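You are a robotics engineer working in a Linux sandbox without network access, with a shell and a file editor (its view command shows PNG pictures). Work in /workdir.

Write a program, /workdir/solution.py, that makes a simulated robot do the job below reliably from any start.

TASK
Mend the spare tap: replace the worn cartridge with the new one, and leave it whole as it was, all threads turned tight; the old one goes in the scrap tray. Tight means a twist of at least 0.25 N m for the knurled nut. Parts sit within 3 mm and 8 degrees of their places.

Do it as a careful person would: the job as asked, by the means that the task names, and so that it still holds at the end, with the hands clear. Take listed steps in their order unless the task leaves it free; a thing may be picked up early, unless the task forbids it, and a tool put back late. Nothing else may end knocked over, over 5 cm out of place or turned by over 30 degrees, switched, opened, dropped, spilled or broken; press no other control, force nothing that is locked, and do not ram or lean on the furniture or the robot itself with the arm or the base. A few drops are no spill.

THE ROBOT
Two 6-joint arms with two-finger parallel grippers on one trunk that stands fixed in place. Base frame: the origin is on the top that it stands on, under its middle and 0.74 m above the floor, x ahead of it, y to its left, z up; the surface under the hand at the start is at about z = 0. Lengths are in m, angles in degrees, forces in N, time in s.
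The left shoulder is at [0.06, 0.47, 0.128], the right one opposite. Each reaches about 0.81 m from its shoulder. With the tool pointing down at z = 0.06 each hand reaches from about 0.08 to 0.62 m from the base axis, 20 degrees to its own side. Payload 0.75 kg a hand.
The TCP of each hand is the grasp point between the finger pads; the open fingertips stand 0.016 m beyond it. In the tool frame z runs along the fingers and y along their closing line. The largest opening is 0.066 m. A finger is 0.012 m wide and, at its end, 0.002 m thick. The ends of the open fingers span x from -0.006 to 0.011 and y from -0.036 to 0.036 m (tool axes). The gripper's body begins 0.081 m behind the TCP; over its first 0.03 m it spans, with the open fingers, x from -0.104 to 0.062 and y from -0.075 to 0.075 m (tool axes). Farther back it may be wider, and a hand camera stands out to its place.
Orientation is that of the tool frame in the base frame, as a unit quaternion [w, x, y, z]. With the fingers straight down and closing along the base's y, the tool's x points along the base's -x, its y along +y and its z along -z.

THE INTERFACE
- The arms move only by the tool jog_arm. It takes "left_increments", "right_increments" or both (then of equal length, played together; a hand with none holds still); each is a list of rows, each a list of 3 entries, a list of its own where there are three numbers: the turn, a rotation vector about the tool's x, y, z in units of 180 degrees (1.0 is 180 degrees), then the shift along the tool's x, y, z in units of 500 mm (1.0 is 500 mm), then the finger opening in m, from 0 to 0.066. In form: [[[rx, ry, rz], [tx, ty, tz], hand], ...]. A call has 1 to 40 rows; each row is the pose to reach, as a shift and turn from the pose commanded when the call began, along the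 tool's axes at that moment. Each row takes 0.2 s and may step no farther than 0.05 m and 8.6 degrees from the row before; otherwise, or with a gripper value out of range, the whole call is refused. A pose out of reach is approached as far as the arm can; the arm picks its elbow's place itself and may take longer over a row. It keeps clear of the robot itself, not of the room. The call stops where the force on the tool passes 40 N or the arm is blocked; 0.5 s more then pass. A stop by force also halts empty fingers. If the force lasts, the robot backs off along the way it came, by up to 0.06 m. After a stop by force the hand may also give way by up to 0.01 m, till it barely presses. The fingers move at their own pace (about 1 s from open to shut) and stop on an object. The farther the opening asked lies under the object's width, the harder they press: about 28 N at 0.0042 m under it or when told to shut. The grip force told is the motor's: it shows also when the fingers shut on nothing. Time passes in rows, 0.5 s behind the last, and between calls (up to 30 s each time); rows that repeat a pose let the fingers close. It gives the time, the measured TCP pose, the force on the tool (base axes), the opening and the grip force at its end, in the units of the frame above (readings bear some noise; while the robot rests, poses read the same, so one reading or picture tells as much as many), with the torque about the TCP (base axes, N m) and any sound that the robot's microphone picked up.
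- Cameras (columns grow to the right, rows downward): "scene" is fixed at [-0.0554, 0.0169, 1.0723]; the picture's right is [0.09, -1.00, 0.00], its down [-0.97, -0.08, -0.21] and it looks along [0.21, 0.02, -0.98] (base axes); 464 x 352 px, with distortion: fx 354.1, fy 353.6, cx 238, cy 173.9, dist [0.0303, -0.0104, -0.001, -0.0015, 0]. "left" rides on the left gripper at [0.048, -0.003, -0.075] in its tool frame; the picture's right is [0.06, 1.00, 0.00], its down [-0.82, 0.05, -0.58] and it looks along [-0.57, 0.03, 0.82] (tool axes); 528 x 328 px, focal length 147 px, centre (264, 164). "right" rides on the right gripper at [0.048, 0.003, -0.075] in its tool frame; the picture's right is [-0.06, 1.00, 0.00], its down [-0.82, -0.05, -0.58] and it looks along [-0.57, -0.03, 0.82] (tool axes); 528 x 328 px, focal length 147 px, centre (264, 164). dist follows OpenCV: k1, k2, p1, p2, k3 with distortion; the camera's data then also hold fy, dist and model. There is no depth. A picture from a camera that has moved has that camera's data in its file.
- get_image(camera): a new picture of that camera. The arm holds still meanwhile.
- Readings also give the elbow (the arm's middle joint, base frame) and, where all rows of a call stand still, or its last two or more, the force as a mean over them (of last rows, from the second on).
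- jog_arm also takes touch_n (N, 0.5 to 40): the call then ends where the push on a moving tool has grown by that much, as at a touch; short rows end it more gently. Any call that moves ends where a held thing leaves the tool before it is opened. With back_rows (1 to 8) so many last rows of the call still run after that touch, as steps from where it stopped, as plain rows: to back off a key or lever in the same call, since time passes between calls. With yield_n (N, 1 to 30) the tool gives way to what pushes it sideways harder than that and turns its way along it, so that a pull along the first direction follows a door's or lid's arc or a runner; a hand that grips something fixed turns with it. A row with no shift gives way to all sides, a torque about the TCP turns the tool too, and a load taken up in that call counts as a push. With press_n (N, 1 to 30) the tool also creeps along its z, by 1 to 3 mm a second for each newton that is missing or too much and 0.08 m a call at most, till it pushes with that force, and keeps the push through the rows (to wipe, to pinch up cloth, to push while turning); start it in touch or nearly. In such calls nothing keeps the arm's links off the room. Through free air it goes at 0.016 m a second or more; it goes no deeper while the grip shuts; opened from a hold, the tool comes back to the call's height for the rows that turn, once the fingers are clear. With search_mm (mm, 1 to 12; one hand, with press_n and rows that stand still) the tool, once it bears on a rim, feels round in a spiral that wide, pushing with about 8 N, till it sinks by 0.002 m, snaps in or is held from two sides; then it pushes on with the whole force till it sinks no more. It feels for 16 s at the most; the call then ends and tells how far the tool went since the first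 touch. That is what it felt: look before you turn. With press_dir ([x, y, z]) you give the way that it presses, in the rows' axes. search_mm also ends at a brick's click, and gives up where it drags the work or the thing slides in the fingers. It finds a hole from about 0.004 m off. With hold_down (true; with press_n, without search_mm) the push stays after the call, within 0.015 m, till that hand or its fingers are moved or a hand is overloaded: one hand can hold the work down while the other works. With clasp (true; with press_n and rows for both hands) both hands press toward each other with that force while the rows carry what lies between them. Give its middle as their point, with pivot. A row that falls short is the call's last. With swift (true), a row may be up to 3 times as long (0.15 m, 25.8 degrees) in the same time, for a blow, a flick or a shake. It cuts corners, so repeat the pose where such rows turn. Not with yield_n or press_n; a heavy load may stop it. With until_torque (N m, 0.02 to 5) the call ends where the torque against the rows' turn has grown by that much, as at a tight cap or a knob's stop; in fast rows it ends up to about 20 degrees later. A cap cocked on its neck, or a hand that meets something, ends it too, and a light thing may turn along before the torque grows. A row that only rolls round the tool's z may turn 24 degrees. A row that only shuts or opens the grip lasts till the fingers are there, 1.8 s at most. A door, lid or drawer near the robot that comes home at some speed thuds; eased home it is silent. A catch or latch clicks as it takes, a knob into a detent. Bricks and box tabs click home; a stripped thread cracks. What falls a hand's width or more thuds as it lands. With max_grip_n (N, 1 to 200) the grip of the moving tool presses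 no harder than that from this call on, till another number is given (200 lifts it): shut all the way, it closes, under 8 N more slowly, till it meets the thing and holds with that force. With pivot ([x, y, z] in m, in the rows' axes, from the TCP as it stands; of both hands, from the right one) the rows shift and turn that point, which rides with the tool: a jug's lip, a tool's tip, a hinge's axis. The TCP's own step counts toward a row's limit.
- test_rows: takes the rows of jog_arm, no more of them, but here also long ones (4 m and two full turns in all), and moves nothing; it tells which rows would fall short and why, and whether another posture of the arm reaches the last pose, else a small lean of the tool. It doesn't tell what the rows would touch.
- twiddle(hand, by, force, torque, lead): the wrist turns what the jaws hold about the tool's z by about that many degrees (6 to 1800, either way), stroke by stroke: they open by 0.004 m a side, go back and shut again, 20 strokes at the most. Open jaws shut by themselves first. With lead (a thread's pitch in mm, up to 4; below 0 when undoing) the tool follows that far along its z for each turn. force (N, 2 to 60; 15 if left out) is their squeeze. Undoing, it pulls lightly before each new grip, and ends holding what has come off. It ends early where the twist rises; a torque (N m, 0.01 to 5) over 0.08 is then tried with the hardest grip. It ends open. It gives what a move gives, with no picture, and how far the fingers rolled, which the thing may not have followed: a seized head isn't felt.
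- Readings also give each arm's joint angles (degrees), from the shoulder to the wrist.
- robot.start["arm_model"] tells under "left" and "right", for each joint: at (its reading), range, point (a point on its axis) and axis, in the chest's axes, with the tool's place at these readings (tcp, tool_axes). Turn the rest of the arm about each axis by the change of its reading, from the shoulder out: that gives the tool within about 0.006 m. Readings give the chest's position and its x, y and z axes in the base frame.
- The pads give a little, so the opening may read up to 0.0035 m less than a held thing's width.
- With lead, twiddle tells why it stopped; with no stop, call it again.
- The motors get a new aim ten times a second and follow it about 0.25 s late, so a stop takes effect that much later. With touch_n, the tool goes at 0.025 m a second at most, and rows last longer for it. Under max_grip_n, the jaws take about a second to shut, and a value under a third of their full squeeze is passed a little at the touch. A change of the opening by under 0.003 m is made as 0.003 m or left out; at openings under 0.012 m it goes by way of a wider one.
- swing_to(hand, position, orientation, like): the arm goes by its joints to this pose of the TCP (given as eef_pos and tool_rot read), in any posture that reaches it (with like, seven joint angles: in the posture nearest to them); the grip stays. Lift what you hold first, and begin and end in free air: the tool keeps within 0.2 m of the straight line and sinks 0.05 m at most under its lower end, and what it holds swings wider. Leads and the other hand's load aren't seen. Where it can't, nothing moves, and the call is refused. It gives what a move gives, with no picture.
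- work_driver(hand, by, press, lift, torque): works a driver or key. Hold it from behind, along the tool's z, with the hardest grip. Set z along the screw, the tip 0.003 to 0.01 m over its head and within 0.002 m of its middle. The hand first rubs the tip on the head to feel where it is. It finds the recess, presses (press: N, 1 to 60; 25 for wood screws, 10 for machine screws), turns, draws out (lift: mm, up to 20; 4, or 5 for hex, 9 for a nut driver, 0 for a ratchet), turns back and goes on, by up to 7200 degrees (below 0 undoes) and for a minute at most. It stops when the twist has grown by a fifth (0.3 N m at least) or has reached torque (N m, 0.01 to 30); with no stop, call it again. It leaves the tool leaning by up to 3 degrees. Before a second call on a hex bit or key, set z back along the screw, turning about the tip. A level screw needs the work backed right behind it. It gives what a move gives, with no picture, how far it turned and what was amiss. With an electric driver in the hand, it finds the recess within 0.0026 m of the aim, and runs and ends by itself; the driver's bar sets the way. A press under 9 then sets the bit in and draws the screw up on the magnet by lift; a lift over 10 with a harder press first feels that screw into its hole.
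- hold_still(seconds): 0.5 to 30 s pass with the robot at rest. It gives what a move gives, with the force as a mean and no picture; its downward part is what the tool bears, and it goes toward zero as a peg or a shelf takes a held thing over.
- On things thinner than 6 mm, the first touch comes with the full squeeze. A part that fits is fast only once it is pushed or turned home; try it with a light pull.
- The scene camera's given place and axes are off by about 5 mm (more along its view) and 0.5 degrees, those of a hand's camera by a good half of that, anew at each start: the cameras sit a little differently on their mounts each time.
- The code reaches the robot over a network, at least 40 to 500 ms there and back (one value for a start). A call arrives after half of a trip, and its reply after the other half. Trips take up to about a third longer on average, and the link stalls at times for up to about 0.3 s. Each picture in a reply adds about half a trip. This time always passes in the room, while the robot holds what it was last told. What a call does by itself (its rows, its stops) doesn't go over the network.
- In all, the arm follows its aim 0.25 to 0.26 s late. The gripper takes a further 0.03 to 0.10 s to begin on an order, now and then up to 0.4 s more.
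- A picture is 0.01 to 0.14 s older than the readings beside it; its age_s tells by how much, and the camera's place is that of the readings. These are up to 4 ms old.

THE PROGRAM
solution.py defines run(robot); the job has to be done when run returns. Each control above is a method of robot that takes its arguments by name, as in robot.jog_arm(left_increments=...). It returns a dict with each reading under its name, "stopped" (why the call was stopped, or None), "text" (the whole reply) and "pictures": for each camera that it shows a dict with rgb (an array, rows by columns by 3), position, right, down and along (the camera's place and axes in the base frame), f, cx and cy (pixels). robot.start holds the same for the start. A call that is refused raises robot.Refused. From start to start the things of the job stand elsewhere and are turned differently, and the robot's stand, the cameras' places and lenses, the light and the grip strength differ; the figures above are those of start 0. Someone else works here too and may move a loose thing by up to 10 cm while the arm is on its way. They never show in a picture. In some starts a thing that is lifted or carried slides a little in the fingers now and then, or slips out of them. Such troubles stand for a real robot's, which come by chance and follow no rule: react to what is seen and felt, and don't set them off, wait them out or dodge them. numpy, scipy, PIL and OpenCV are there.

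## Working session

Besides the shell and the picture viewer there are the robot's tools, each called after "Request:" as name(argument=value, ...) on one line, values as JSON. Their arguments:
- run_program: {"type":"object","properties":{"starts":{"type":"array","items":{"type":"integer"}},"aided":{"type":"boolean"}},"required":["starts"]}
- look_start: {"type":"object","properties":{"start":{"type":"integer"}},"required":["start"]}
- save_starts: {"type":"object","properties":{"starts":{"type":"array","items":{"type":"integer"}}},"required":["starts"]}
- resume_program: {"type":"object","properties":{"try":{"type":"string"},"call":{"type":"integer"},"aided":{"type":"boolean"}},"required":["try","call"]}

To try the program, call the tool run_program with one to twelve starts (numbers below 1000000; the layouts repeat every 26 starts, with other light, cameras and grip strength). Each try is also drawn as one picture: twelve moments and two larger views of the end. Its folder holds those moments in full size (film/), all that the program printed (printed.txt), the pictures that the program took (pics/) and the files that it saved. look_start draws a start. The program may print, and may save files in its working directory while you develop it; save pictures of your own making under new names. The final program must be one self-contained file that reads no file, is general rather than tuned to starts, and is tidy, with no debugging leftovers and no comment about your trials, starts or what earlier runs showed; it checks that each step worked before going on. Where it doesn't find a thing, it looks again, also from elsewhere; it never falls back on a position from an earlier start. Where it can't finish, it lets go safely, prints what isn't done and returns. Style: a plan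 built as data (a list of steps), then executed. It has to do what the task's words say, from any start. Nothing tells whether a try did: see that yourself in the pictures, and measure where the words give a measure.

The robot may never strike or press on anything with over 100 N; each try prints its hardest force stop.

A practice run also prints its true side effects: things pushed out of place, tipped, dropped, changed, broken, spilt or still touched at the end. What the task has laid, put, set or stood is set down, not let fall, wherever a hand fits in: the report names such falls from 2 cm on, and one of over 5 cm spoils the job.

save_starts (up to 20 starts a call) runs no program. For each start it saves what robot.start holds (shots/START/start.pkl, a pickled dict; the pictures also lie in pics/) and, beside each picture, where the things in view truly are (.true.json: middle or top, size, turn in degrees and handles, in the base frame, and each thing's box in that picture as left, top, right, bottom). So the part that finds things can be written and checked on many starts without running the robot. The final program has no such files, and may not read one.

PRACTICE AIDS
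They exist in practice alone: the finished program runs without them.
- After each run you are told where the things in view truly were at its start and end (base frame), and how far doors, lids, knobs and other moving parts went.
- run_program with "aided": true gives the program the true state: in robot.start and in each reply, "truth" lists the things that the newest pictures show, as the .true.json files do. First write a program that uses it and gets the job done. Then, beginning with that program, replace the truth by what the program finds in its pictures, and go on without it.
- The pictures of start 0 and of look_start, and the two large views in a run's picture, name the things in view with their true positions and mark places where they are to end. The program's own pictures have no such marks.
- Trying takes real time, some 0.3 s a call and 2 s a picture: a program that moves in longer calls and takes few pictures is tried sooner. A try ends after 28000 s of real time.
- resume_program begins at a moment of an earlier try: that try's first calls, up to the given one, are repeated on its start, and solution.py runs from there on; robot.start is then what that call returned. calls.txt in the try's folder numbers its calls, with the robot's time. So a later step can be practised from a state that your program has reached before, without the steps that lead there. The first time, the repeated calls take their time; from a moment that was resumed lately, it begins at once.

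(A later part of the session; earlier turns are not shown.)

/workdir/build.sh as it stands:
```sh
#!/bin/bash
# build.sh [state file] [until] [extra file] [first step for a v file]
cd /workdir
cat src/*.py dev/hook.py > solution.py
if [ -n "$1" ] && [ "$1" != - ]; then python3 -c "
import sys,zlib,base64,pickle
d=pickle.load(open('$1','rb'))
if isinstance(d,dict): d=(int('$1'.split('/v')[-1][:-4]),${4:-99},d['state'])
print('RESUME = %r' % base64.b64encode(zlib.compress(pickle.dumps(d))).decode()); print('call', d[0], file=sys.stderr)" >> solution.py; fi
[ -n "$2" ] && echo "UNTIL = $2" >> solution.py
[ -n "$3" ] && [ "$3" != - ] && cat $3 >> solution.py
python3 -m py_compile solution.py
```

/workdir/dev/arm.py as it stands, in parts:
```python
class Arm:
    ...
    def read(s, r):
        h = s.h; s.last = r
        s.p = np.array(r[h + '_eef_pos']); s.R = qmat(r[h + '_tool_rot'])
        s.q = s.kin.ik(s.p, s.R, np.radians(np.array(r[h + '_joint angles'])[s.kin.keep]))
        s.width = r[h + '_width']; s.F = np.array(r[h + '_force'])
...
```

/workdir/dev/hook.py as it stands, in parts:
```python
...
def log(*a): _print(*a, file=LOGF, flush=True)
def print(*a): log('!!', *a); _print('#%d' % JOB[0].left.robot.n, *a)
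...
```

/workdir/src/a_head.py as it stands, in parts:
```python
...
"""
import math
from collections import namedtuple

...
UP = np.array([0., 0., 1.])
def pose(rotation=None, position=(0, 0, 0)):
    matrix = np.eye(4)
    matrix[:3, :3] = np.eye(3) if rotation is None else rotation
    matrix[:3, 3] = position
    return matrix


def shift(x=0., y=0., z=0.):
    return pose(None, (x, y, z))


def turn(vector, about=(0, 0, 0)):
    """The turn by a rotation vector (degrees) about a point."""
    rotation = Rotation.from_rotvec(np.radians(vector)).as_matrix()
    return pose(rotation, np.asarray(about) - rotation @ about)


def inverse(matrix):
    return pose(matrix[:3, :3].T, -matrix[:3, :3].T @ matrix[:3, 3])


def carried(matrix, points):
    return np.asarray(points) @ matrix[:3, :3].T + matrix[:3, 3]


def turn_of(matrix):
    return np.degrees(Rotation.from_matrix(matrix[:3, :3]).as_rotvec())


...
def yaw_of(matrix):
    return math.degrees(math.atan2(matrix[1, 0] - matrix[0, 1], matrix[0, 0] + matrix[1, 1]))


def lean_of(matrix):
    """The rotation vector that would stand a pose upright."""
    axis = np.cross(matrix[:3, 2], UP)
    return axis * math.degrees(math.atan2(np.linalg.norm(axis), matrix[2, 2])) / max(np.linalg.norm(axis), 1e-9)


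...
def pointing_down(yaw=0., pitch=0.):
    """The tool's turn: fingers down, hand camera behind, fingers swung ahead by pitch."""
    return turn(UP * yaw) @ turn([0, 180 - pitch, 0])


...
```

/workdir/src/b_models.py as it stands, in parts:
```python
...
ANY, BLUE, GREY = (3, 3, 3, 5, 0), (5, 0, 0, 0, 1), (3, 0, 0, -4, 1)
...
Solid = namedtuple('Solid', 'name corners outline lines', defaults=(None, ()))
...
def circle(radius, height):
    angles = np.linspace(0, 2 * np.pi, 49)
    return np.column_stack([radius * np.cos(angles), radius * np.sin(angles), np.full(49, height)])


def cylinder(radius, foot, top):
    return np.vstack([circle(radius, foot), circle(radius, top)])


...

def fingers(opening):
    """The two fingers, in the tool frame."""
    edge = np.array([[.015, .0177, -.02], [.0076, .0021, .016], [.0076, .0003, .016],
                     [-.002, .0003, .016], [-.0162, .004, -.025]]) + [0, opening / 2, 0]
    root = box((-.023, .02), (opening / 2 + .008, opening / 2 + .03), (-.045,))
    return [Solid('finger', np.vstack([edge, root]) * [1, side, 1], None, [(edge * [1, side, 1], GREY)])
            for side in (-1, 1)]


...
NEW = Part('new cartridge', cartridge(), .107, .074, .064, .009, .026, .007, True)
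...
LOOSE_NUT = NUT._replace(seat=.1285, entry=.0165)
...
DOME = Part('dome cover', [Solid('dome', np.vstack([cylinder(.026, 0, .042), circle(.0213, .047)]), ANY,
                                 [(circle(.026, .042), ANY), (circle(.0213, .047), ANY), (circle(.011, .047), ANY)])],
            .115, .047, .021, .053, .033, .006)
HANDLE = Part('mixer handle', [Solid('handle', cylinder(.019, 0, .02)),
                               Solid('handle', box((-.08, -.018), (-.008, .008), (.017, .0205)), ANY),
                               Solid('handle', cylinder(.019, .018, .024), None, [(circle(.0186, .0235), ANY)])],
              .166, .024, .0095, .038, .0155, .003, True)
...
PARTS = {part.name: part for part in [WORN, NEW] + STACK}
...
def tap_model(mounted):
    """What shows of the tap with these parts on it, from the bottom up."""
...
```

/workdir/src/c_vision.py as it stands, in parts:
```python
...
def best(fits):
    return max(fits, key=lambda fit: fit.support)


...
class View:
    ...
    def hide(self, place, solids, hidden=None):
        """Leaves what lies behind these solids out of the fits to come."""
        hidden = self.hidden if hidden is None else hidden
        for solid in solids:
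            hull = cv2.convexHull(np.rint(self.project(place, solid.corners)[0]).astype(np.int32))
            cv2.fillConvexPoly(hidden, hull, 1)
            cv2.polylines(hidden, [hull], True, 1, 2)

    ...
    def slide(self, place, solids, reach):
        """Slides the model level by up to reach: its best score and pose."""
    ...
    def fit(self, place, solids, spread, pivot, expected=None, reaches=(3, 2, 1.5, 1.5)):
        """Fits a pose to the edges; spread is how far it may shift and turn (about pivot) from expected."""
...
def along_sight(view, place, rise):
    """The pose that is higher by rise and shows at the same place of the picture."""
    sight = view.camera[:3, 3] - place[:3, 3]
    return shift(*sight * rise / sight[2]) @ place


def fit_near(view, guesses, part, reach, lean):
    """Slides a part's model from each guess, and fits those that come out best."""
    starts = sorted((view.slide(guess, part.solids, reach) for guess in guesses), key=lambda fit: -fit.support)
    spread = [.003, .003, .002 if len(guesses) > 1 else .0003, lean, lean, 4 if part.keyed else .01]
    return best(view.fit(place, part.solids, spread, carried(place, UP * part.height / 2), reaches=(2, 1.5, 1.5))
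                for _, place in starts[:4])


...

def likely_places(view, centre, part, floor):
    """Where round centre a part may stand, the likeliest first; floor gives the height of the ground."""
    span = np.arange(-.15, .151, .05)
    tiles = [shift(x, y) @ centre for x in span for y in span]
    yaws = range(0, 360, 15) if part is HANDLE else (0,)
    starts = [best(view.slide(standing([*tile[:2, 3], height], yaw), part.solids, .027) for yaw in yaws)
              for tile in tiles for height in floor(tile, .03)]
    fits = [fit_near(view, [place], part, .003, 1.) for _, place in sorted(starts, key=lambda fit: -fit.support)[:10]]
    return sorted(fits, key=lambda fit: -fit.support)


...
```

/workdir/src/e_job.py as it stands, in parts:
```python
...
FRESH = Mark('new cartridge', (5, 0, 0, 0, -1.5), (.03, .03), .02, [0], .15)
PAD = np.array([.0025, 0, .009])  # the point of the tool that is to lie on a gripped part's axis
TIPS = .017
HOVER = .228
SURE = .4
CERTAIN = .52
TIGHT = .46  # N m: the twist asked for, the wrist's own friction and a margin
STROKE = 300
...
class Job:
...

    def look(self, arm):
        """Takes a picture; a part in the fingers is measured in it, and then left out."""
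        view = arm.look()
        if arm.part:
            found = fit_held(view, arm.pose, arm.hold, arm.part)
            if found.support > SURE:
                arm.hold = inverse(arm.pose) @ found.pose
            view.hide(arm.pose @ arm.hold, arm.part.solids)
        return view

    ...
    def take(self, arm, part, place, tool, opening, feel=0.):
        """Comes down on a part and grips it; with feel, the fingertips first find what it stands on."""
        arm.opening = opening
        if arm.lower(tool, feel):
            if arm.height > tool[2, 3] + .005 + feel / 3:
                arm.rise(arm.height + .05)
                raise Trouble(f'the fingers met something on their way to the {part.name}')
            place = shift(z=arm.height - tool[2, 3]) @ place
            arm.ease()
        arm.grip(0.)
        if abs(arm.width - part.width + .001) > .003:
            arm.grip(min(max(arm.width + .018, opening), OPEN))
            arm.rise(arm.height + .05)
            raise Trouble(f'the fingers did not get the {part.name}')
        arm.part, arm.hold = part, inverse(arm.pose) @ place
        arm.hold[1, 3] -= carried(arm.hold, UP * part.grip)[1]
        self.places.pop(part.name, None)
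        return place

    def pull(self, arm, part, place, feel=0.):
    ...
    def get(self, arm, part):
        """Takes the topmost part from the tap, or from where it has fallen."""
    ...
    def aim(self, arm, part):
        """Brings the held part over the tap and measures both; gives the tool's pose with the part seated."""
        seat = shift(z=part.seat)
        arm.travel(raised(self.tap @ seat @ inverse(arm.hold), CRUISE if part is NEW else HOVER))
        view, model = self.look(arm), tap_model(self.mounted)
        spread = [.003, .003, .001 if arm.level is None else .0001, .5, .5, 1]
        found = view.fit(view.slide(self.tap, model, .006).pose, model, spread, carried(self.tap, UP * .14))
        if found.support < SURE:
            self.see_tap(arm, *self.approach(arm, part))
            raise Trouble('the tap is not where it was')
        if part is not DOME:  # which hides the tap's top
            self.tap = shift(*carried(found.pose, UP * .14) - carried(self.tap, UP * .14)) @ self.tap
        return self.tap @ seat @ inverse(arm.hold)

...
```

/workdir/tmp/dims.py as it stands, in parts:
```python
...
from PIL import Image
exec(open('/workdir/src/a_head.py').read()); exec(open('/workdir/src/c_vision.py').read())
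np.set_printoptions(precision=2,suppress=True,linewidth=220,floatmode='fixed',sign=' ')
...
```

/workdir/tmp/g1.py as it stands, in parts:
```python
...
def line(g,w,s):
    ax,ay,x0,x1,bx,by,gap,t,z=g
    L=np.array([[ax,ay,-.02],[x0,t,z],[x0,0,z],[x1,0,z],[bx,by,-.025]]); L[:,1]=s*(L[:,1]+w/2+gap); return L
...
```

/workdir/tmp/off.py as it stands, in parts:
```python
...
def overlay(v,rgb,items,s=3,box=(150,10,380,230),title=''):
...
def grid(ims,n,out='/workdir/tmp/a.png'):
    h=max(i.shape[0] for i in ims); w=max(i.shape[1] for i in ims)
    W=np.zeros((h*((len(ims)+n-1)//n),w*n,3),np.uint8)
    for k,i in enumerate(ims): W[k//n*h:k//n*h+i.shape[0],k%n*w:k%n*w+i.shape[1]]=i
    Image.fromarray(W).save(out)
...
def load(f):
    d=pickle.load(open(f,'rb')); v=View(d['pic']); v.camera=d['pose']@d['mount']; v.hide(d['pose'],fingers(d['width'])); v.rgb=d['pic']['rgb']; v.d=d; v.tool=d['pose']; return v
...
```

```bash
cd /workdir && python3 - <<'EOF'
p='src/c_vision.py'; s=open(p).read()
def rep(a,b):
    global s
    assert s.count(a)==1,(s.count(a),a)
    s=s.replace(a,b)
a=s.index("def fit_near("); b=s.index("def likely_places(")
s=s[:a]+'''def fit_near(view, guesses, part, reach, spread):
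    """Slides a part's model from each guess, and fits those that come out best."""
    starts = sorted((view.slide(guess, part.solids, reach) for guess in guesses), key=lambda fit: -fit.support)
    spread = [*spread, 4 if part.keyed else .01]
    return best(view.fit(place, part.solids, spread, carried(place, UP * part.height / 2), reaches=(2, 1.5, 1.5))
                for _, place in starts[:4])


def fit_loose(view, guess, part, reach, yaws=(0,)):
    """Fits a part that stands free, some millimetres higher or lower than guessed."""
    guesses = [along_sight(view, guess, rise) @ turn(UP * yaw) for rise in (-.006, -.003, 0, .003, .006) for yaw in yaws]
    return fit_near(view, guesses, part, reach, [.003, .003, .002, 1.5, 1.5])


def fit_hanging(view, seat, part):
    """Fits a part that has fallen on to the tap."""
    tilts = [(0, 0, 0), (12, 0, 0), (-12, 0, 0), (0, 12, 0), (0, -12, 0)]
    guesses = [seat @ shift(z=rise) @ turn(tilt) for rise in np.arange(0, part.entry + .006, .004) for tilt in tilts]
    return fit_near(view, guesses, part, .004, [.003, .003, .002, 4, 4])


def fit_held(view, tool, hold, part):
    """Fits the pose of a part in the fingers: as it was taken, or slid down or swung round their closing line."""
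    view = copy.copy(view)
    view.camera = inverse(tool) @ view.camera
    firm = fit_near(view, [hold], part, .005, [.003, .001, .0003, .3, .3])
    overlap = TIPS - carried(hold, UP * part.height)[2]
    if overlap < .01:
        return firm
    guesses = [shift(*-slid * tool[2, :3]) @ turn((0, swing, 0), PAD) @ hold
               for slid in np.arange(-.003, min(overlap, .02), .003) for swing in (-12, -6, 0, 6, 12)]
    moved = fit_near(view, guesses, part, .005, [.003, .001, .002, 2 if part is NEW else .3, 2])
    far = abs((moved.pose - firm.pose)[2, 3]) > .004 or abs(turn_of(moved.pose @ inverse(firm.pose))[1]) > 8
    return moved if part is NEW or far and moved.support > firm.support + .08 else firm


'''+s[b:]
rep("fits = [fit_near(view, [place], part, .003, 1.) for _, place in sorted(starts, key=lambda fit: -fit.support)[:10]]",
    "fits = [fit_near(view, [place], part, .003, [.003, .003, .0003, 1, 1])\n            for _, place in sorted(starts, key=lambda fit: -fit.support)[:10]]")
open(p,'w').write(s)
p='src/a_head.py'; s=open(p).read()
rep("import math\n","import copy\nimport math\n")
open(p,'w').write(s)
p='src/e_job.py'; s=open(p).read()
rep("""PAD = np.array([.0025, 0, .009])  # the point of the tool that is to lie on a gripped part's axis
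TIPS = .017
""","")
rep("""            if found.support > SURE:
                arm.hold = inverse(arm.pose) @ found.pose
""","""            if found.support > LIKELY:
                arm.hold = found.pose
""")
rep("SURE = .4\nCERTAIN = .52\n","LIKELY, SURE, CERTAIN = .25, .4, .52  # shares of a model's edges that are found in the picture\n")
open(p,'w').write(s)
p='src/b_models.py'; s=open(p).read()
rep('''def fingers(opening):''','''PAD = np.array([.0025, 0, .009])  # the point of the tool that is to lie on a gripped part's axis
TIPS = .017


def fingers(opening):''')
open(p,'w').write(s)
EOF
cat > tmp/q1.py <<'EOF'
exec(open('/workdir/tmp/off.py').read())
NAMED = dict(PARTS, loose=LOOSE_NUT)
def aims(run):
  for d in sorted(glob.glob(f'/workdir/runs/{run}*')):
    L=open(d+'/log.txt').read().split('\n'); on=False
    for l in L:
        if '> aim' in l: on=True
        if on and ' look ' in l: on=False; yield d,int(l.split()[0][1:])
def one(j):
    d,n=j; v=load(d+'/v%03d.pkl'%n); D=v.d; st=D['state']; arm=st[D['side']]; part=NAMED[arm['part']]
    T={t['name']:t for t in D['truth'] if 'centre' in t}
    y=np.radians(T['spare tap']['yaw']+90); u=np.array([np.cos(y),np.sin(y),0]); ax=np.array([*T['spare tap']['centre'][:2],0])+.0295*u
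    tr=(np.array(T[part.name]['centre'])-ax+(u*.001 if part is NEW else u*.031 if part is HANDLE else 0))*1000
    R=D['pose']; yw=yaw_of(R@inverse(pointing_down())); Q=turn(-UP*yw)[:3,:3]
    h=fit_held(v,R,arm['hold'],part); H=R@h.pose; v.hide(H,part.solids)
    tap=st['tap']; model=tap_model([NAMED[m] for m in st['mounted']])
    spread = [.003, .003, .001 if arm['level'] is None else .0001, .5, .5, 1]
    tp = v.fit(v.slide(tap, model, .006).pose, model, spread, carried(tap, UP * .14))
    mid=UP*part.height/2
    e=(carried(H,mid)-carried(tp.pose,UP*.14)+UP*.14)*1000
    o=(carried(H,mid)-carried(tap,UP*.14)+UP*.14)*1000
    k=(carried(R@arm['hold'],mid)-carried(tap,UP*.14)+UP*.14)*1000
    return part.name,'%s %d %s sup %.2f %.2f vis %s oldtap %s kin %s tilt %s fit %s'%(d[-2:],n,part.name[:7],h.support,tp.support,Q@(e-tr),Q@(o-tr),Q@(k-tr),T[part.name].get('tilt'),(Q@lean_of(H))[:2])
if __name__=='__main__':
    np.set_printoptions(precision=1)
    for r in sorted(map(one,aims(sys.argv[1]))): print(r[1])
EOF
export OMP_NUM_THREADS=1 OPENBLAS_NUM_THREADS=1; python3 tmp/q1.py 032
```

```text
62 696 dome co sup 0.34 0.81 vis [ 0.5 -0.0 -0.6] oldtap [ 1.8 -0.2 -0.6] kin [ 3.9 -0.5 -0.3] tilt 0 fit [-0.4 -0.9]
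62 715 dome co sup 0.41 0.77 vis [ 0.1 -0.0 -0.7] oldtap [ 1.2 -0.5 -0.7] kin [ 3.3 -0.7 -0.7] tilt 1 fit [ 0.1 -0.8]
62 734 dome co sup 0.40 0.75 vis [-0.6  0.6 -0.8] oldtap [ 1.0 -0.1 -0.8] kin [ 3.1 -0.2 -0.7] tilt 1 fit [ 0.1 -0.8]
62 754 dome co sup 0.39 0.77 vis [-0.1 -0.7 -0.5] oldtap [ 1.2 -0.6 -0.5] kin [ 3.4 -0.7 -0.4] tilt 1 fit [ 0.5 -0.9]
62 773 dome co sup 0.42 0.84 vis [-0.4  0.4 -0.5] oldtap [ 1.1 -0.0 -0.5] kin [ 3.2 -0.1 -0.5] tilt 1 fit [ 0.3 -0.9]
62 841 dome co sup 0.59 0.79 vis [ 0.5 -0.4 -2.4] oldtap [ 1.9 -0.8 -2.5] kin [ 2.8 -0.4  3.0] tilt 0 fit [-0.0 -1.5]
62 863 dome co sup 0.61 0.78 vis [ 0.6 -0.5 -2.0] oldtap [ 1.6 -0.9 -2.0] kin [ 1.9 -1.0 -2.2] tilt 1 fit [ 0.4 -0.2]
62 883 dome co sup 0.62 0.80 vis [-0.2 -0.6 -2.6] oldtap [ 1.4 -1.1 -2.6] kin [ 1.7 -1.2 -2.7] tilt 1 fit [ 0.7 -0.6]
63 607 dome co sup 0.62 0.82 vis [-0.2  0.4 -0.1] oldtap [-0.7  0.3 -0.1] kin [-1.1  0.0  0.1] tilt 0 fit [ 0.0 -0.9]
64 609 dome co sup 0.67 0.85 vis [-1.1  0.3 -0.5] oldtap [-1.2 -0.3 -0.5] kin [ 1.0 -0.1  0.5] tilt 2 fit [-0.3  0.4]
62 513 knurled sup 0.41 0.76 vis [-0.6  0.2 -0.6] oldtap [ 0.1 -0.1 -0.6] kin [ 2.2 -1.0 -0.2] tilt 1 fit [-0.3  0.3]
63 459 knurled sup 0.75 0.82 vis [ 1.4  1.7 -0.1] oldtap [ 0.3  0.9 -0.1] kin [  1.2   0.7  18.5] tilt 1 fit [-0.2  5.1]
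64 463 knurled sup 0.62 0.80 vis [-0.8 -0.5  0.7] oldtap [-1.0 -0.4  0.7] kin [ 1.2 -0.1  0.8] tilt 4 fit [-0.7  0.7]
62 608 limiter sup 0.48 0.70 vis [ 0.6 -1.7 -0.6] oldtap [-0.2 -1.2 -0.6] kin [ 1.2 -1.2 -0.6] tilt 1 fit [-0.6  0.0]
62 628 limiter sup 0.66 0.71 vis [ 1.7  1.1 -7.7] oldtap [ 2.7 -1.6 -7.7] kin [ 3.0 -1.6 -7.7] tilt 5 fit [ 0.3  0.2]
62 649 limiter sup 0.66 0.72 vis [ 1.3  1.1 -7.3] oldtap [ 1.5  0.8 -7.3] kin [ 1.5  0.9 -7.4] tilt 5 fit [ 0.1 -0.1]
63 560 limiter sup 0.75 0.82 vis [-0.6 -0.7 -0.4] oldtap [-0.5 -1.5 -0.3] kin [ 0.1 -1.7 -0.2] tilt 0 fit [-0.2  0.5]
64 558 limiter sup 0.45 0.84 vis [-0.5 -0.2  0.6] oldtap [-0.9 -0.5  0.6] kin [-0.5 -0.3  0.6] tilt 3 fit [-0.6  0.7]
62 972 mixer h sup 0.70 0.81 vis [ 5.8 -1.3 -8.2] oldtap [ 4.6 -1.3 -8.3] kin [-0.0 -1.7  0.2] tilt 1 fit [-0.2  0.0]
63 690 mixer h sup 0.58 0.91 vis [-0.5 -0.9  2.8] oldtap [-0.6 -0.8  2.8] kin [ 0.7  0.6  2.8] tilt 4 fit [-0.2  0.5]
64 694 mixer h sup 0.58 0.93 vis [-1.4  0.3  3.4] oldtap [-1.2  0.6  3.4] kin [ 2.2  2.5  3.6] tilt 5 fit [-0.5  0.4]
62 365 new car sup 0.84 0.82 vis [-1.6  0.7  0.3] oldtap [-0.9  0.5  1.2] kin [ 1.1  0.8  1.1] tilt 1 fit [ 1.8 -0.1]
63 359 new car sup 0.82 0.78 vis [-2.1  0.1 -0.1] oldtap [-2.0  0.9 -1.1] kin [-0.5  1.2 -3.1] tilt 1 fit [ 0.8  1.6]
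64 355 new car sup 0.84 0.48 vis [ 0.6 -2.3 -3.2] oldtap [-0.4 -4.0 -3.2] kin [-1.6 -4.0 -1.5] tilt 2 fit [ 0.3 -0.1]
62 419 thrust  sup 0.44 0.76 vis [ 0.2  0.4 -0.2] oldtap [-0.8  0.5 -0.2] kin [ 0.1  0.3  0.0] tilt 2 fit [ 0.9  0.4]
62 440 thrust  sup 0.69 0.77 vis [ 2.2  0.8 -5.9] oldtap [ 1.8 -0.0 -5.9] kin [ 1.8  0.0 -5.9] tilt 5 fit [ 0.3 -0.3]
62 461 thrust  sup 0.71 0.75 vis [ 2.9  0.6 -5.5] oldtap [ 2.4  0.9 -5.5] kin [ 2.4  0.9 -5.5] tilt 5 fit [ 0.4  0.0]
63 412 thrust  sup 0.79 0.81 vis [-0.2  0.5  0.7] oldtap [-0.5  0.2  0.8] kin [-1.6 -0.0  0.7] tilt 1 fit [-0.1  0.6]
64 415 thrust  sup 0.77 0.80 vis [-0.1 -0.9  1.7] oldtap [-0.3 -1.3  1.7] kin [ 3.1 -1.2  1.8] tilt 5 fit [-0.6  1.0]
```

```bash
cd /workdir && cat > tmp/q2.py <<'EOF'
exec(open('/workdir/tmp/off.py').read())
NAMED = dict(PARTS, loose=LOOSE_NUT)
ims=[]
for a in sys.argv[1:]:
    r,s,n=a.split(':'); v=load('/workdir/runs/%s_start%s/v%03d.pkl'%(r,s,int(n))); D=v.d; arm=D['state'][D['side']]; part=NAMED[arm['part']]; R=D['pose']
    w=copy.copy(v); w.camera=inverse(R)@v.camera
    firm=fit_near(w,[arm['hold']],part,.005,[.003,.001,.0003,.3,.3])
    guesses=[shift(z=slid)@arm['hold'] for slid in np.arange(-.003,.02,.003)]
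    moved=fit_near(w,guesses,part,.005,[.003,.001,.002,.3,2])
    print(a,firm.support,firm.pose[:3,3]*1000,moved.support,moved.pose[:3,3]*1000,'mount',(D['mount']-arm['given_mount'])[:3,3]*1000,turn_of(D['mount']@inverse(arm['given_mount'])))
    v.hidden[:]=0
    for f in firm,moved: ims.append(overlay(v,v.rgb,[(R@f.pose,part.solids),(R,fingers(D['width']))],4,(190,90,340,240),'%s %.2f'%(a,f.support)))
grid(ims,2)
EOF
export OMP_NUM_THREADS=1 OPENBLAS_NUM_THREADS=1; python3 tmp/q2.py 032:62:419 032:62:972
```

```text
032:62:419 0.44403381364086186 [  2.61   0.13  17.22] 0.7758567826091951 [ 0.50 -0.32 21.67] mount [ 0.50  1.78  1.94] [-0.04 -0.04 -0.03]
032:62:972 0.5269640547986776 [  1.78   2.86  17.27] 0.6930549054397749 [-3.84  0.53 25.59] mount [ 0.50  1.78  1.94] [-0.04 -0.04 -0.03]
```

View /workdir/tmp/a.png

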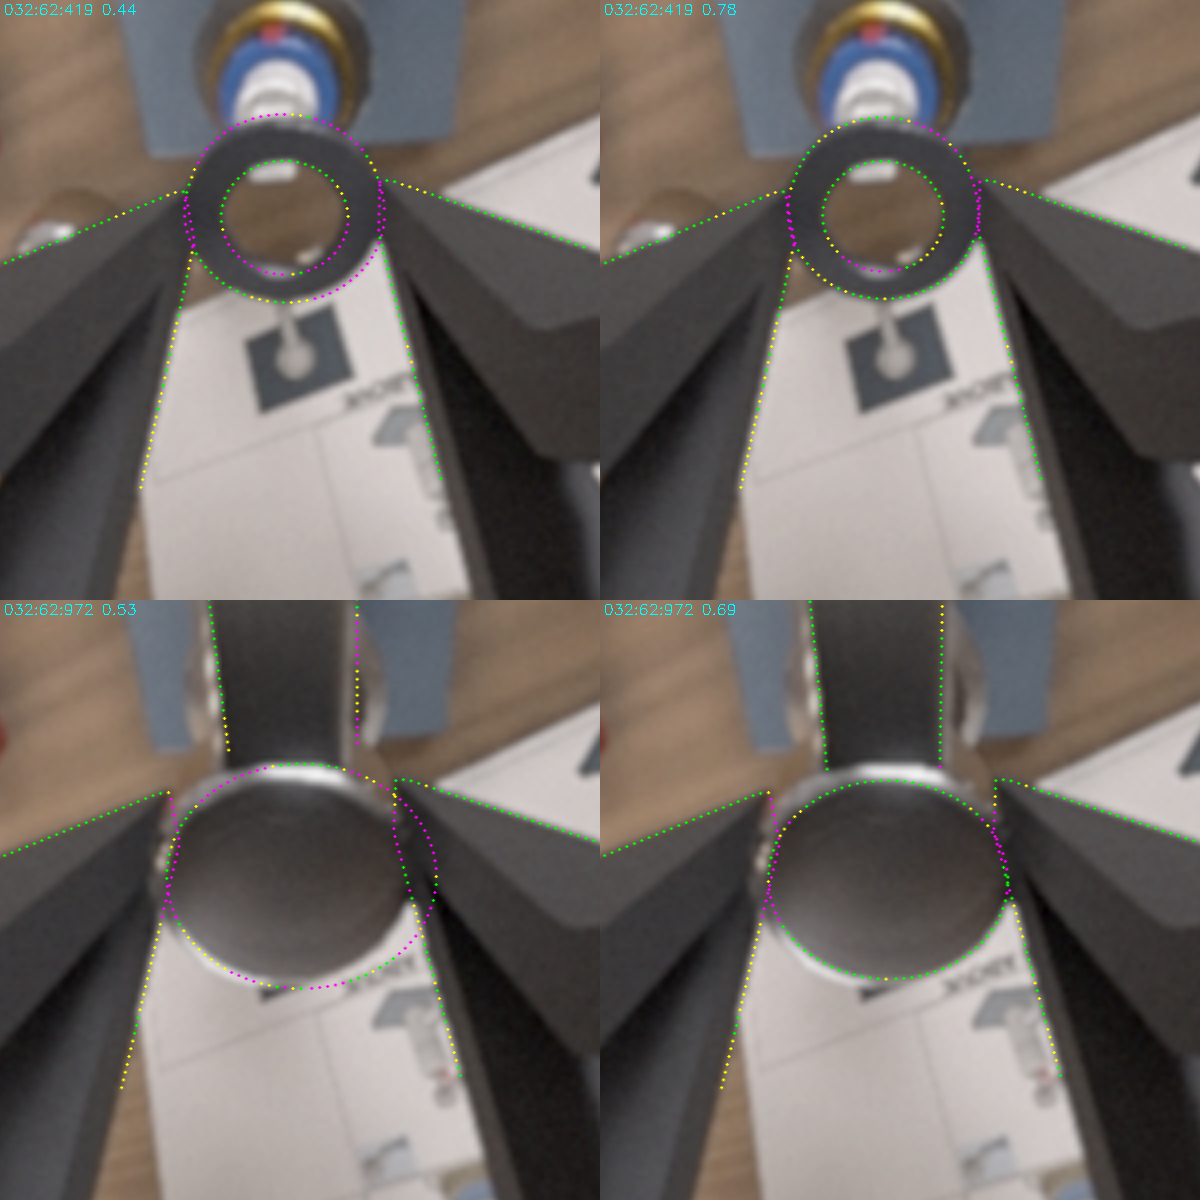

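```bash
cd /workdir && cat > tmp/q3.py <<'EOF'
exec(open('/workdir/tmp/off.py').read())
ims=[]
for f in sorted(glob.glob('/workdir/runs/03[02]_start*/v*.pkl')):
    D=pickle.load(open(f,'rb')); st=D['state']
    if not st or st[D['side']]['part']!=sys.argv[1]: continue
    if any(f.split('/')[-2]==k for k,_ in ims): continue
    im=((D['pic']['rgb']/255.)**.7*255).astype(np.uint8)[110:230,205:325]; im=np.ascontiguousarray(cv2.resize(im,None,fx=2.6,fy=2.6,interpolation=cv2.INTER_CUBIC))
    cv2.putText(im,f.split('/')[-2][-2:]+' f%.0f'%D['pic']['f'],(3,14),0,.5,(0,255,255),1); ims.append((f.split('/')[-2],im))
grid([i for _,i in ims],5)
EOF
python3 tmp/q3.py "mixer handle"
```

```text
(no output)
```

View /workdir/tmp/a.png

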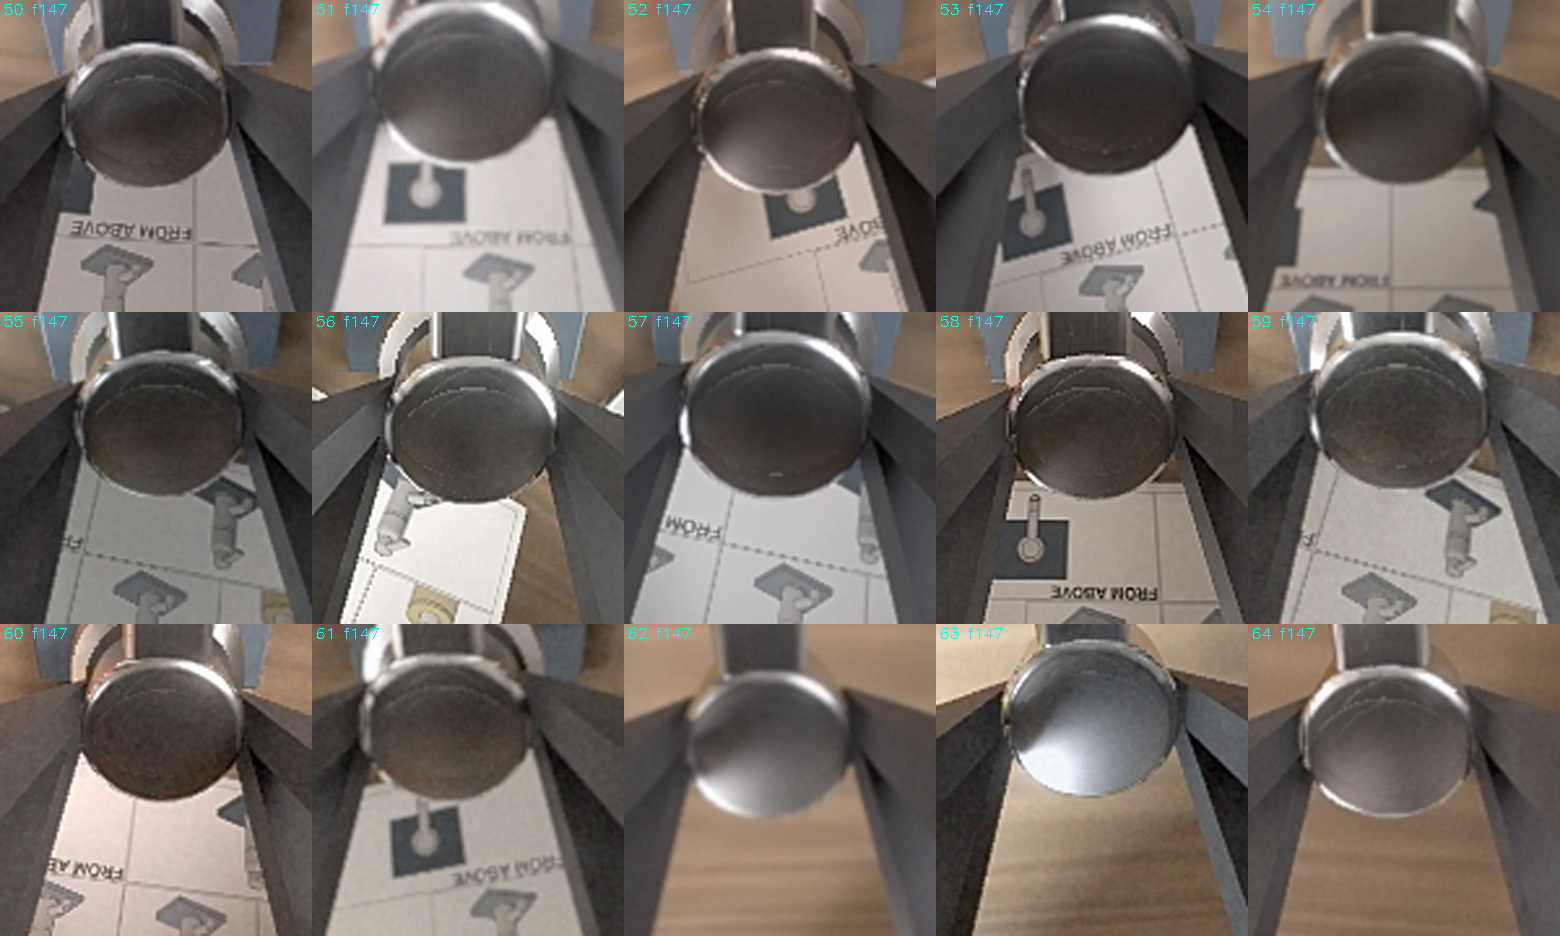

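```bash
cd /workdir && python3 - <<'EOF'
p='src/c_vision.py'; s=open(p).read()
a=s.index("def fit_held("); b=s.index("def likely_places(")
s=s[:a]+'''def fit_held(view, tool, hold, part, fresh):
    """Fits the pose of a part in the fingers, which centre it along their closing line.

    A fresh hold may be off across the fingers; later the part can only have slid down or swung.
    """
    def fitted(changes, spread):
        starts = sorted((view.slide(change @ hold, part.solids, 0) for change in changes), key=lambda fit: -fit.support)
        return best(view.fit(place, part.solids, spread + [4 if part.keyed else .01], PAD, reaches=(2, 1.5, 1.5))
                    for _, place in starts[:4])

    view = copy.copy(view)
    view.camera = inverse(tool) @ view.camera
    if fresh:
        depths = np.arange(-.006, .0061, .002) if part is NEW else [0]
        return fitted([shift(x, 0, z) for x in np.arange(-.005, .0051, .001) for z in depths],
                      [.001, .0003, .001 if part is NEW else .0002, .3, 2 if part is NEW else .3])
    firm = fitted([np.eye(4)], [.0005, .0003, .0002, .3, .3])
    overlap = TIPS - carried(hold, UP * part.height)[2]
    moved = fitted([shift(*-slid * tool[2, :3]) @ turn((0, swing, 0), PAD)
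                    for slid in np.arange(0, min(overlap, .025), .0015) for swing in range(-16, 17, 4)],
                   [.0003, .0003, .001, .3, 1.5])
    return moved if moved.support > firm.support + .12 else firm


'''+s[b:]
open(p,'w').write(s)
EOF
cat > tmp/q4.py <<'EOF'
exec(open('/workdir/tmp/off.py').read())
V=[]
for f in sorted(glob.glob('/workdir/runs/03[02]_start*/v*.pkl')):
    D=pickle.load(open(f,'rb')); st=D['state']
    if st and st[D['side']]['part']=='mixer handle' and int(f[-7:-4])<60 : V.append(load(f))
V=V[:20]; print(len(V))
for ri,ro,zo in [(.0172,.019,.022),(.0168,.019,.022),(.0176,.019,.022),(.0172,.0194,.022),(.0172,.0186,.022),(.0172,.019,.023),(.0172,.019,.021),(.0164,.0186,.022),(.0168,.0186,.022)]:
    H=HANDLE._replace(solids=HANDLE.solids[:2]+[Solid('handle', cylinder(.019, .018, .024), None, [(circle(ri, .024), ANY),(circle(ro, zo), ANY)])])
    r=[fit_held(v,v.tool,v.d['state'][v.d['side']]['hold'],H,True) for v in V]
    print(ri,ro,zo,np.mean([x.support for x in r]).round(3),np.min([x.support for x in r]).round(2))
EOF
export OMP_NUM_THREADS=1 OPENBLAS_NUM_THREADS=1; time python3 tmp/q4.py
```

```text
15
0.0172 0.019 0.022 0.671 0.53
0.0168 0.019 0.022 0.619 0.53
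0.0176 0.019 0.022 0.691 0.55
0.0172 0.0194 0.022 0.634 0.5
0.0172 0.0186 0.022 0.689 0.6
0.0172 0.019 0.023 0.653 0.5
0.0172 0.019 0.021 0.642 0.53
0.0164 0.0186 0.022 0.605 0.5
0.0168 0.0186 0.022 0.67 0.58
real	0m4.485s
user	0m4.352s
sys	0m0.120s
```

```bash
cd /workdir && python3 - <<'EOF'
def edit(p,*pairs):
    s=open(p).read()
    for a,b in pairs:
        assert s.count(a)==1,(s.count(a),a)
        s=s.replace(a,b)
    open(p,'w').write(s)
edit('src/b_models.py',("Solid('handle', cylinder(.019, .018, .024), None, [(circle(.0186, .0235), ANY)])],",
"Solid('handle', cylinder(.019, .018, .024), None,\n                                     [(circle(.0187, .0222), ANY), (circle(.0174, .024), ANY)])],"))
edit('src/e_job.py',("def look(self, arm):","def look(self, arm, fresh=False):"),("fit_held(view, arm.pose, arm.hold, arm.part)","fit_held(view, arm.pose, arm.hold, arm.part, fresh)"),
("        self.places.pop(part.name, None)\n","        self.places.pop(part.name, None)\n        self.look(arm, True)\n"))
edit('tmp/q1.py',("    for l in L:\n","    if run=='030':\n        F=pickle.load(open(d+'/fits.pkl','rb'))\n        for a,b in zip(F,F[1:]):\n            if a[1]=='fit_held' and b[1]=='fit_tap' and a[0]==b[0]: yield d,a[0]\n    for l in L:\n"),
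("fit_held(v,R,arm['hold'],part)","fit_held(v,R,arm['hold'],part,run<'033')"),("def one(j):","run=sys.argv[1]\ndef one(j):"))
EOF
cat > ed.py <<'EOF'
def edit(p,*pairs):
    p='/workdir/src/'+p if '/' not in p else p
    s=open(p).read()
    for a,b in pairs:
        assert s.count(a)==1,(s.count(a),a)
        s=s.replace(a,b)
    open(p,'w').write(s)
def between(p,a,b,new):
    p='/workdir/src/'+p
    s=open(p).read(); assert s.count(a)==1,(s.count(a),a); i=s.index(a); j=s.index(b,i+1) if b else len(s)
    open(p,'w').write(s[:i]+new+s[j:])
EOF
export OMP_NUM_THREADS=1 OPENBLAS_NUM_THREADS=1; python3 tmp/q1.py 030 | grep -E "dome|mixer"; python3 tmp/q1.py 032 | grep -E "mixer|new"
```

```text
52 625 dome co sup 0.37 0.88 vis [-8.7  0.5  5.0] oldtap [-8.3  0.4  5.0] kin [-5.6  0.2  5.1] tilt 2 fit [-0.3  0.2]
52 640 dome co sup 0.32 0.88 vis [-10.4   0.6   5.1] oldtap [-10.2   0.6   5.0] kin [-6.5  0.4  5.2] tilt 23 fit [-0.6  0.0]
52 651 dome co sup 0.35 0.88 vis [-9.0  0.1  3.7] oldtap [-8.6 -0.0  3.7] kin [-6.0 -0.1  3.7] tilt 19 fit [-0.8  0.2]
58 594 dome co sup 0.37 0.87 vis [-1.9  0.3  6.4] oldtap [-1.9  0.5  6.4] kin [ 0.3  0.3  6.4] tilt 1 fit [ 0.6 -0.6]
58 622 dome co sup 0.41 0.84 vis [-1.9  0.5  6.2] oldtap [-1.5  0.8  6.2] kin [ 0.3  0.6  6.2] tilt 2 fit [ 0.2  0.4]
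58 649 dome co sup 0.41 0.85 vis [-0.9  0.7  6.0] oldtap [-0.8  1.2  6.1] kin [ 0.9  1.1  6.1] tilt 2 fit [ 0.8  0.1]
62 972 mixer h sup 0.44 0.87 vis [-1.8 -1.5  0.3] oldtap [-2.8 -1.4  0.3] kin [-0.0 -1.7  0.2] tilt 1 fit [-0.2  0.3]
63 690 mixer h sup 0.77 0.93 vis [-1.3  0.7  2.8] oldtap [-1.4  0.9  2.8] kin [ 0.7  0.6  2.8] tilt 4 fit [-0.2  0.5]
64 694 mixer h sup 0.70 0.93 vis [-1.8  2.3  3.6] oldtap [-1.6  2.5  3.6] kin [ 2.2  2.5  3.6] tilt 5 fit [-0.5  0.5]
62 365 new car sup 0.84 0.82 vis [-1.3  0.7 -0.4] oldtap [-0.6  0.5  0.5] kin [ 1.1  0.8  1.1] tilt 1 fit [ 1.7 -0.5]
63 359 new car sup 0.81 0.76 vis [-1.8  0.1 -0.8] oldtap [-1.6  0.9 -1.8] kin [-0.5  1.2 -3.1] tilt 1 fit [ 0.7  1.3]
64 355 new car sup 0.83 0.47 vis [-0.0 -2.4 -2.5] oldtap [-1.0 -4.0 -2.4] kin [-1.6 -4.0 -1.5] tilt 2 fit [ 0.3  0.3]
```

```bash
cd /workdir && python3 - <<'EOF'
from ed import *
edit('e_job.py',("""        if part is not DOME:  # which hides the tap's top
            self.tap = shift(""","""        self.tap = shift("""))
EOF
./build.sh && cp -r src src_v033
```

```text
(no output)
```

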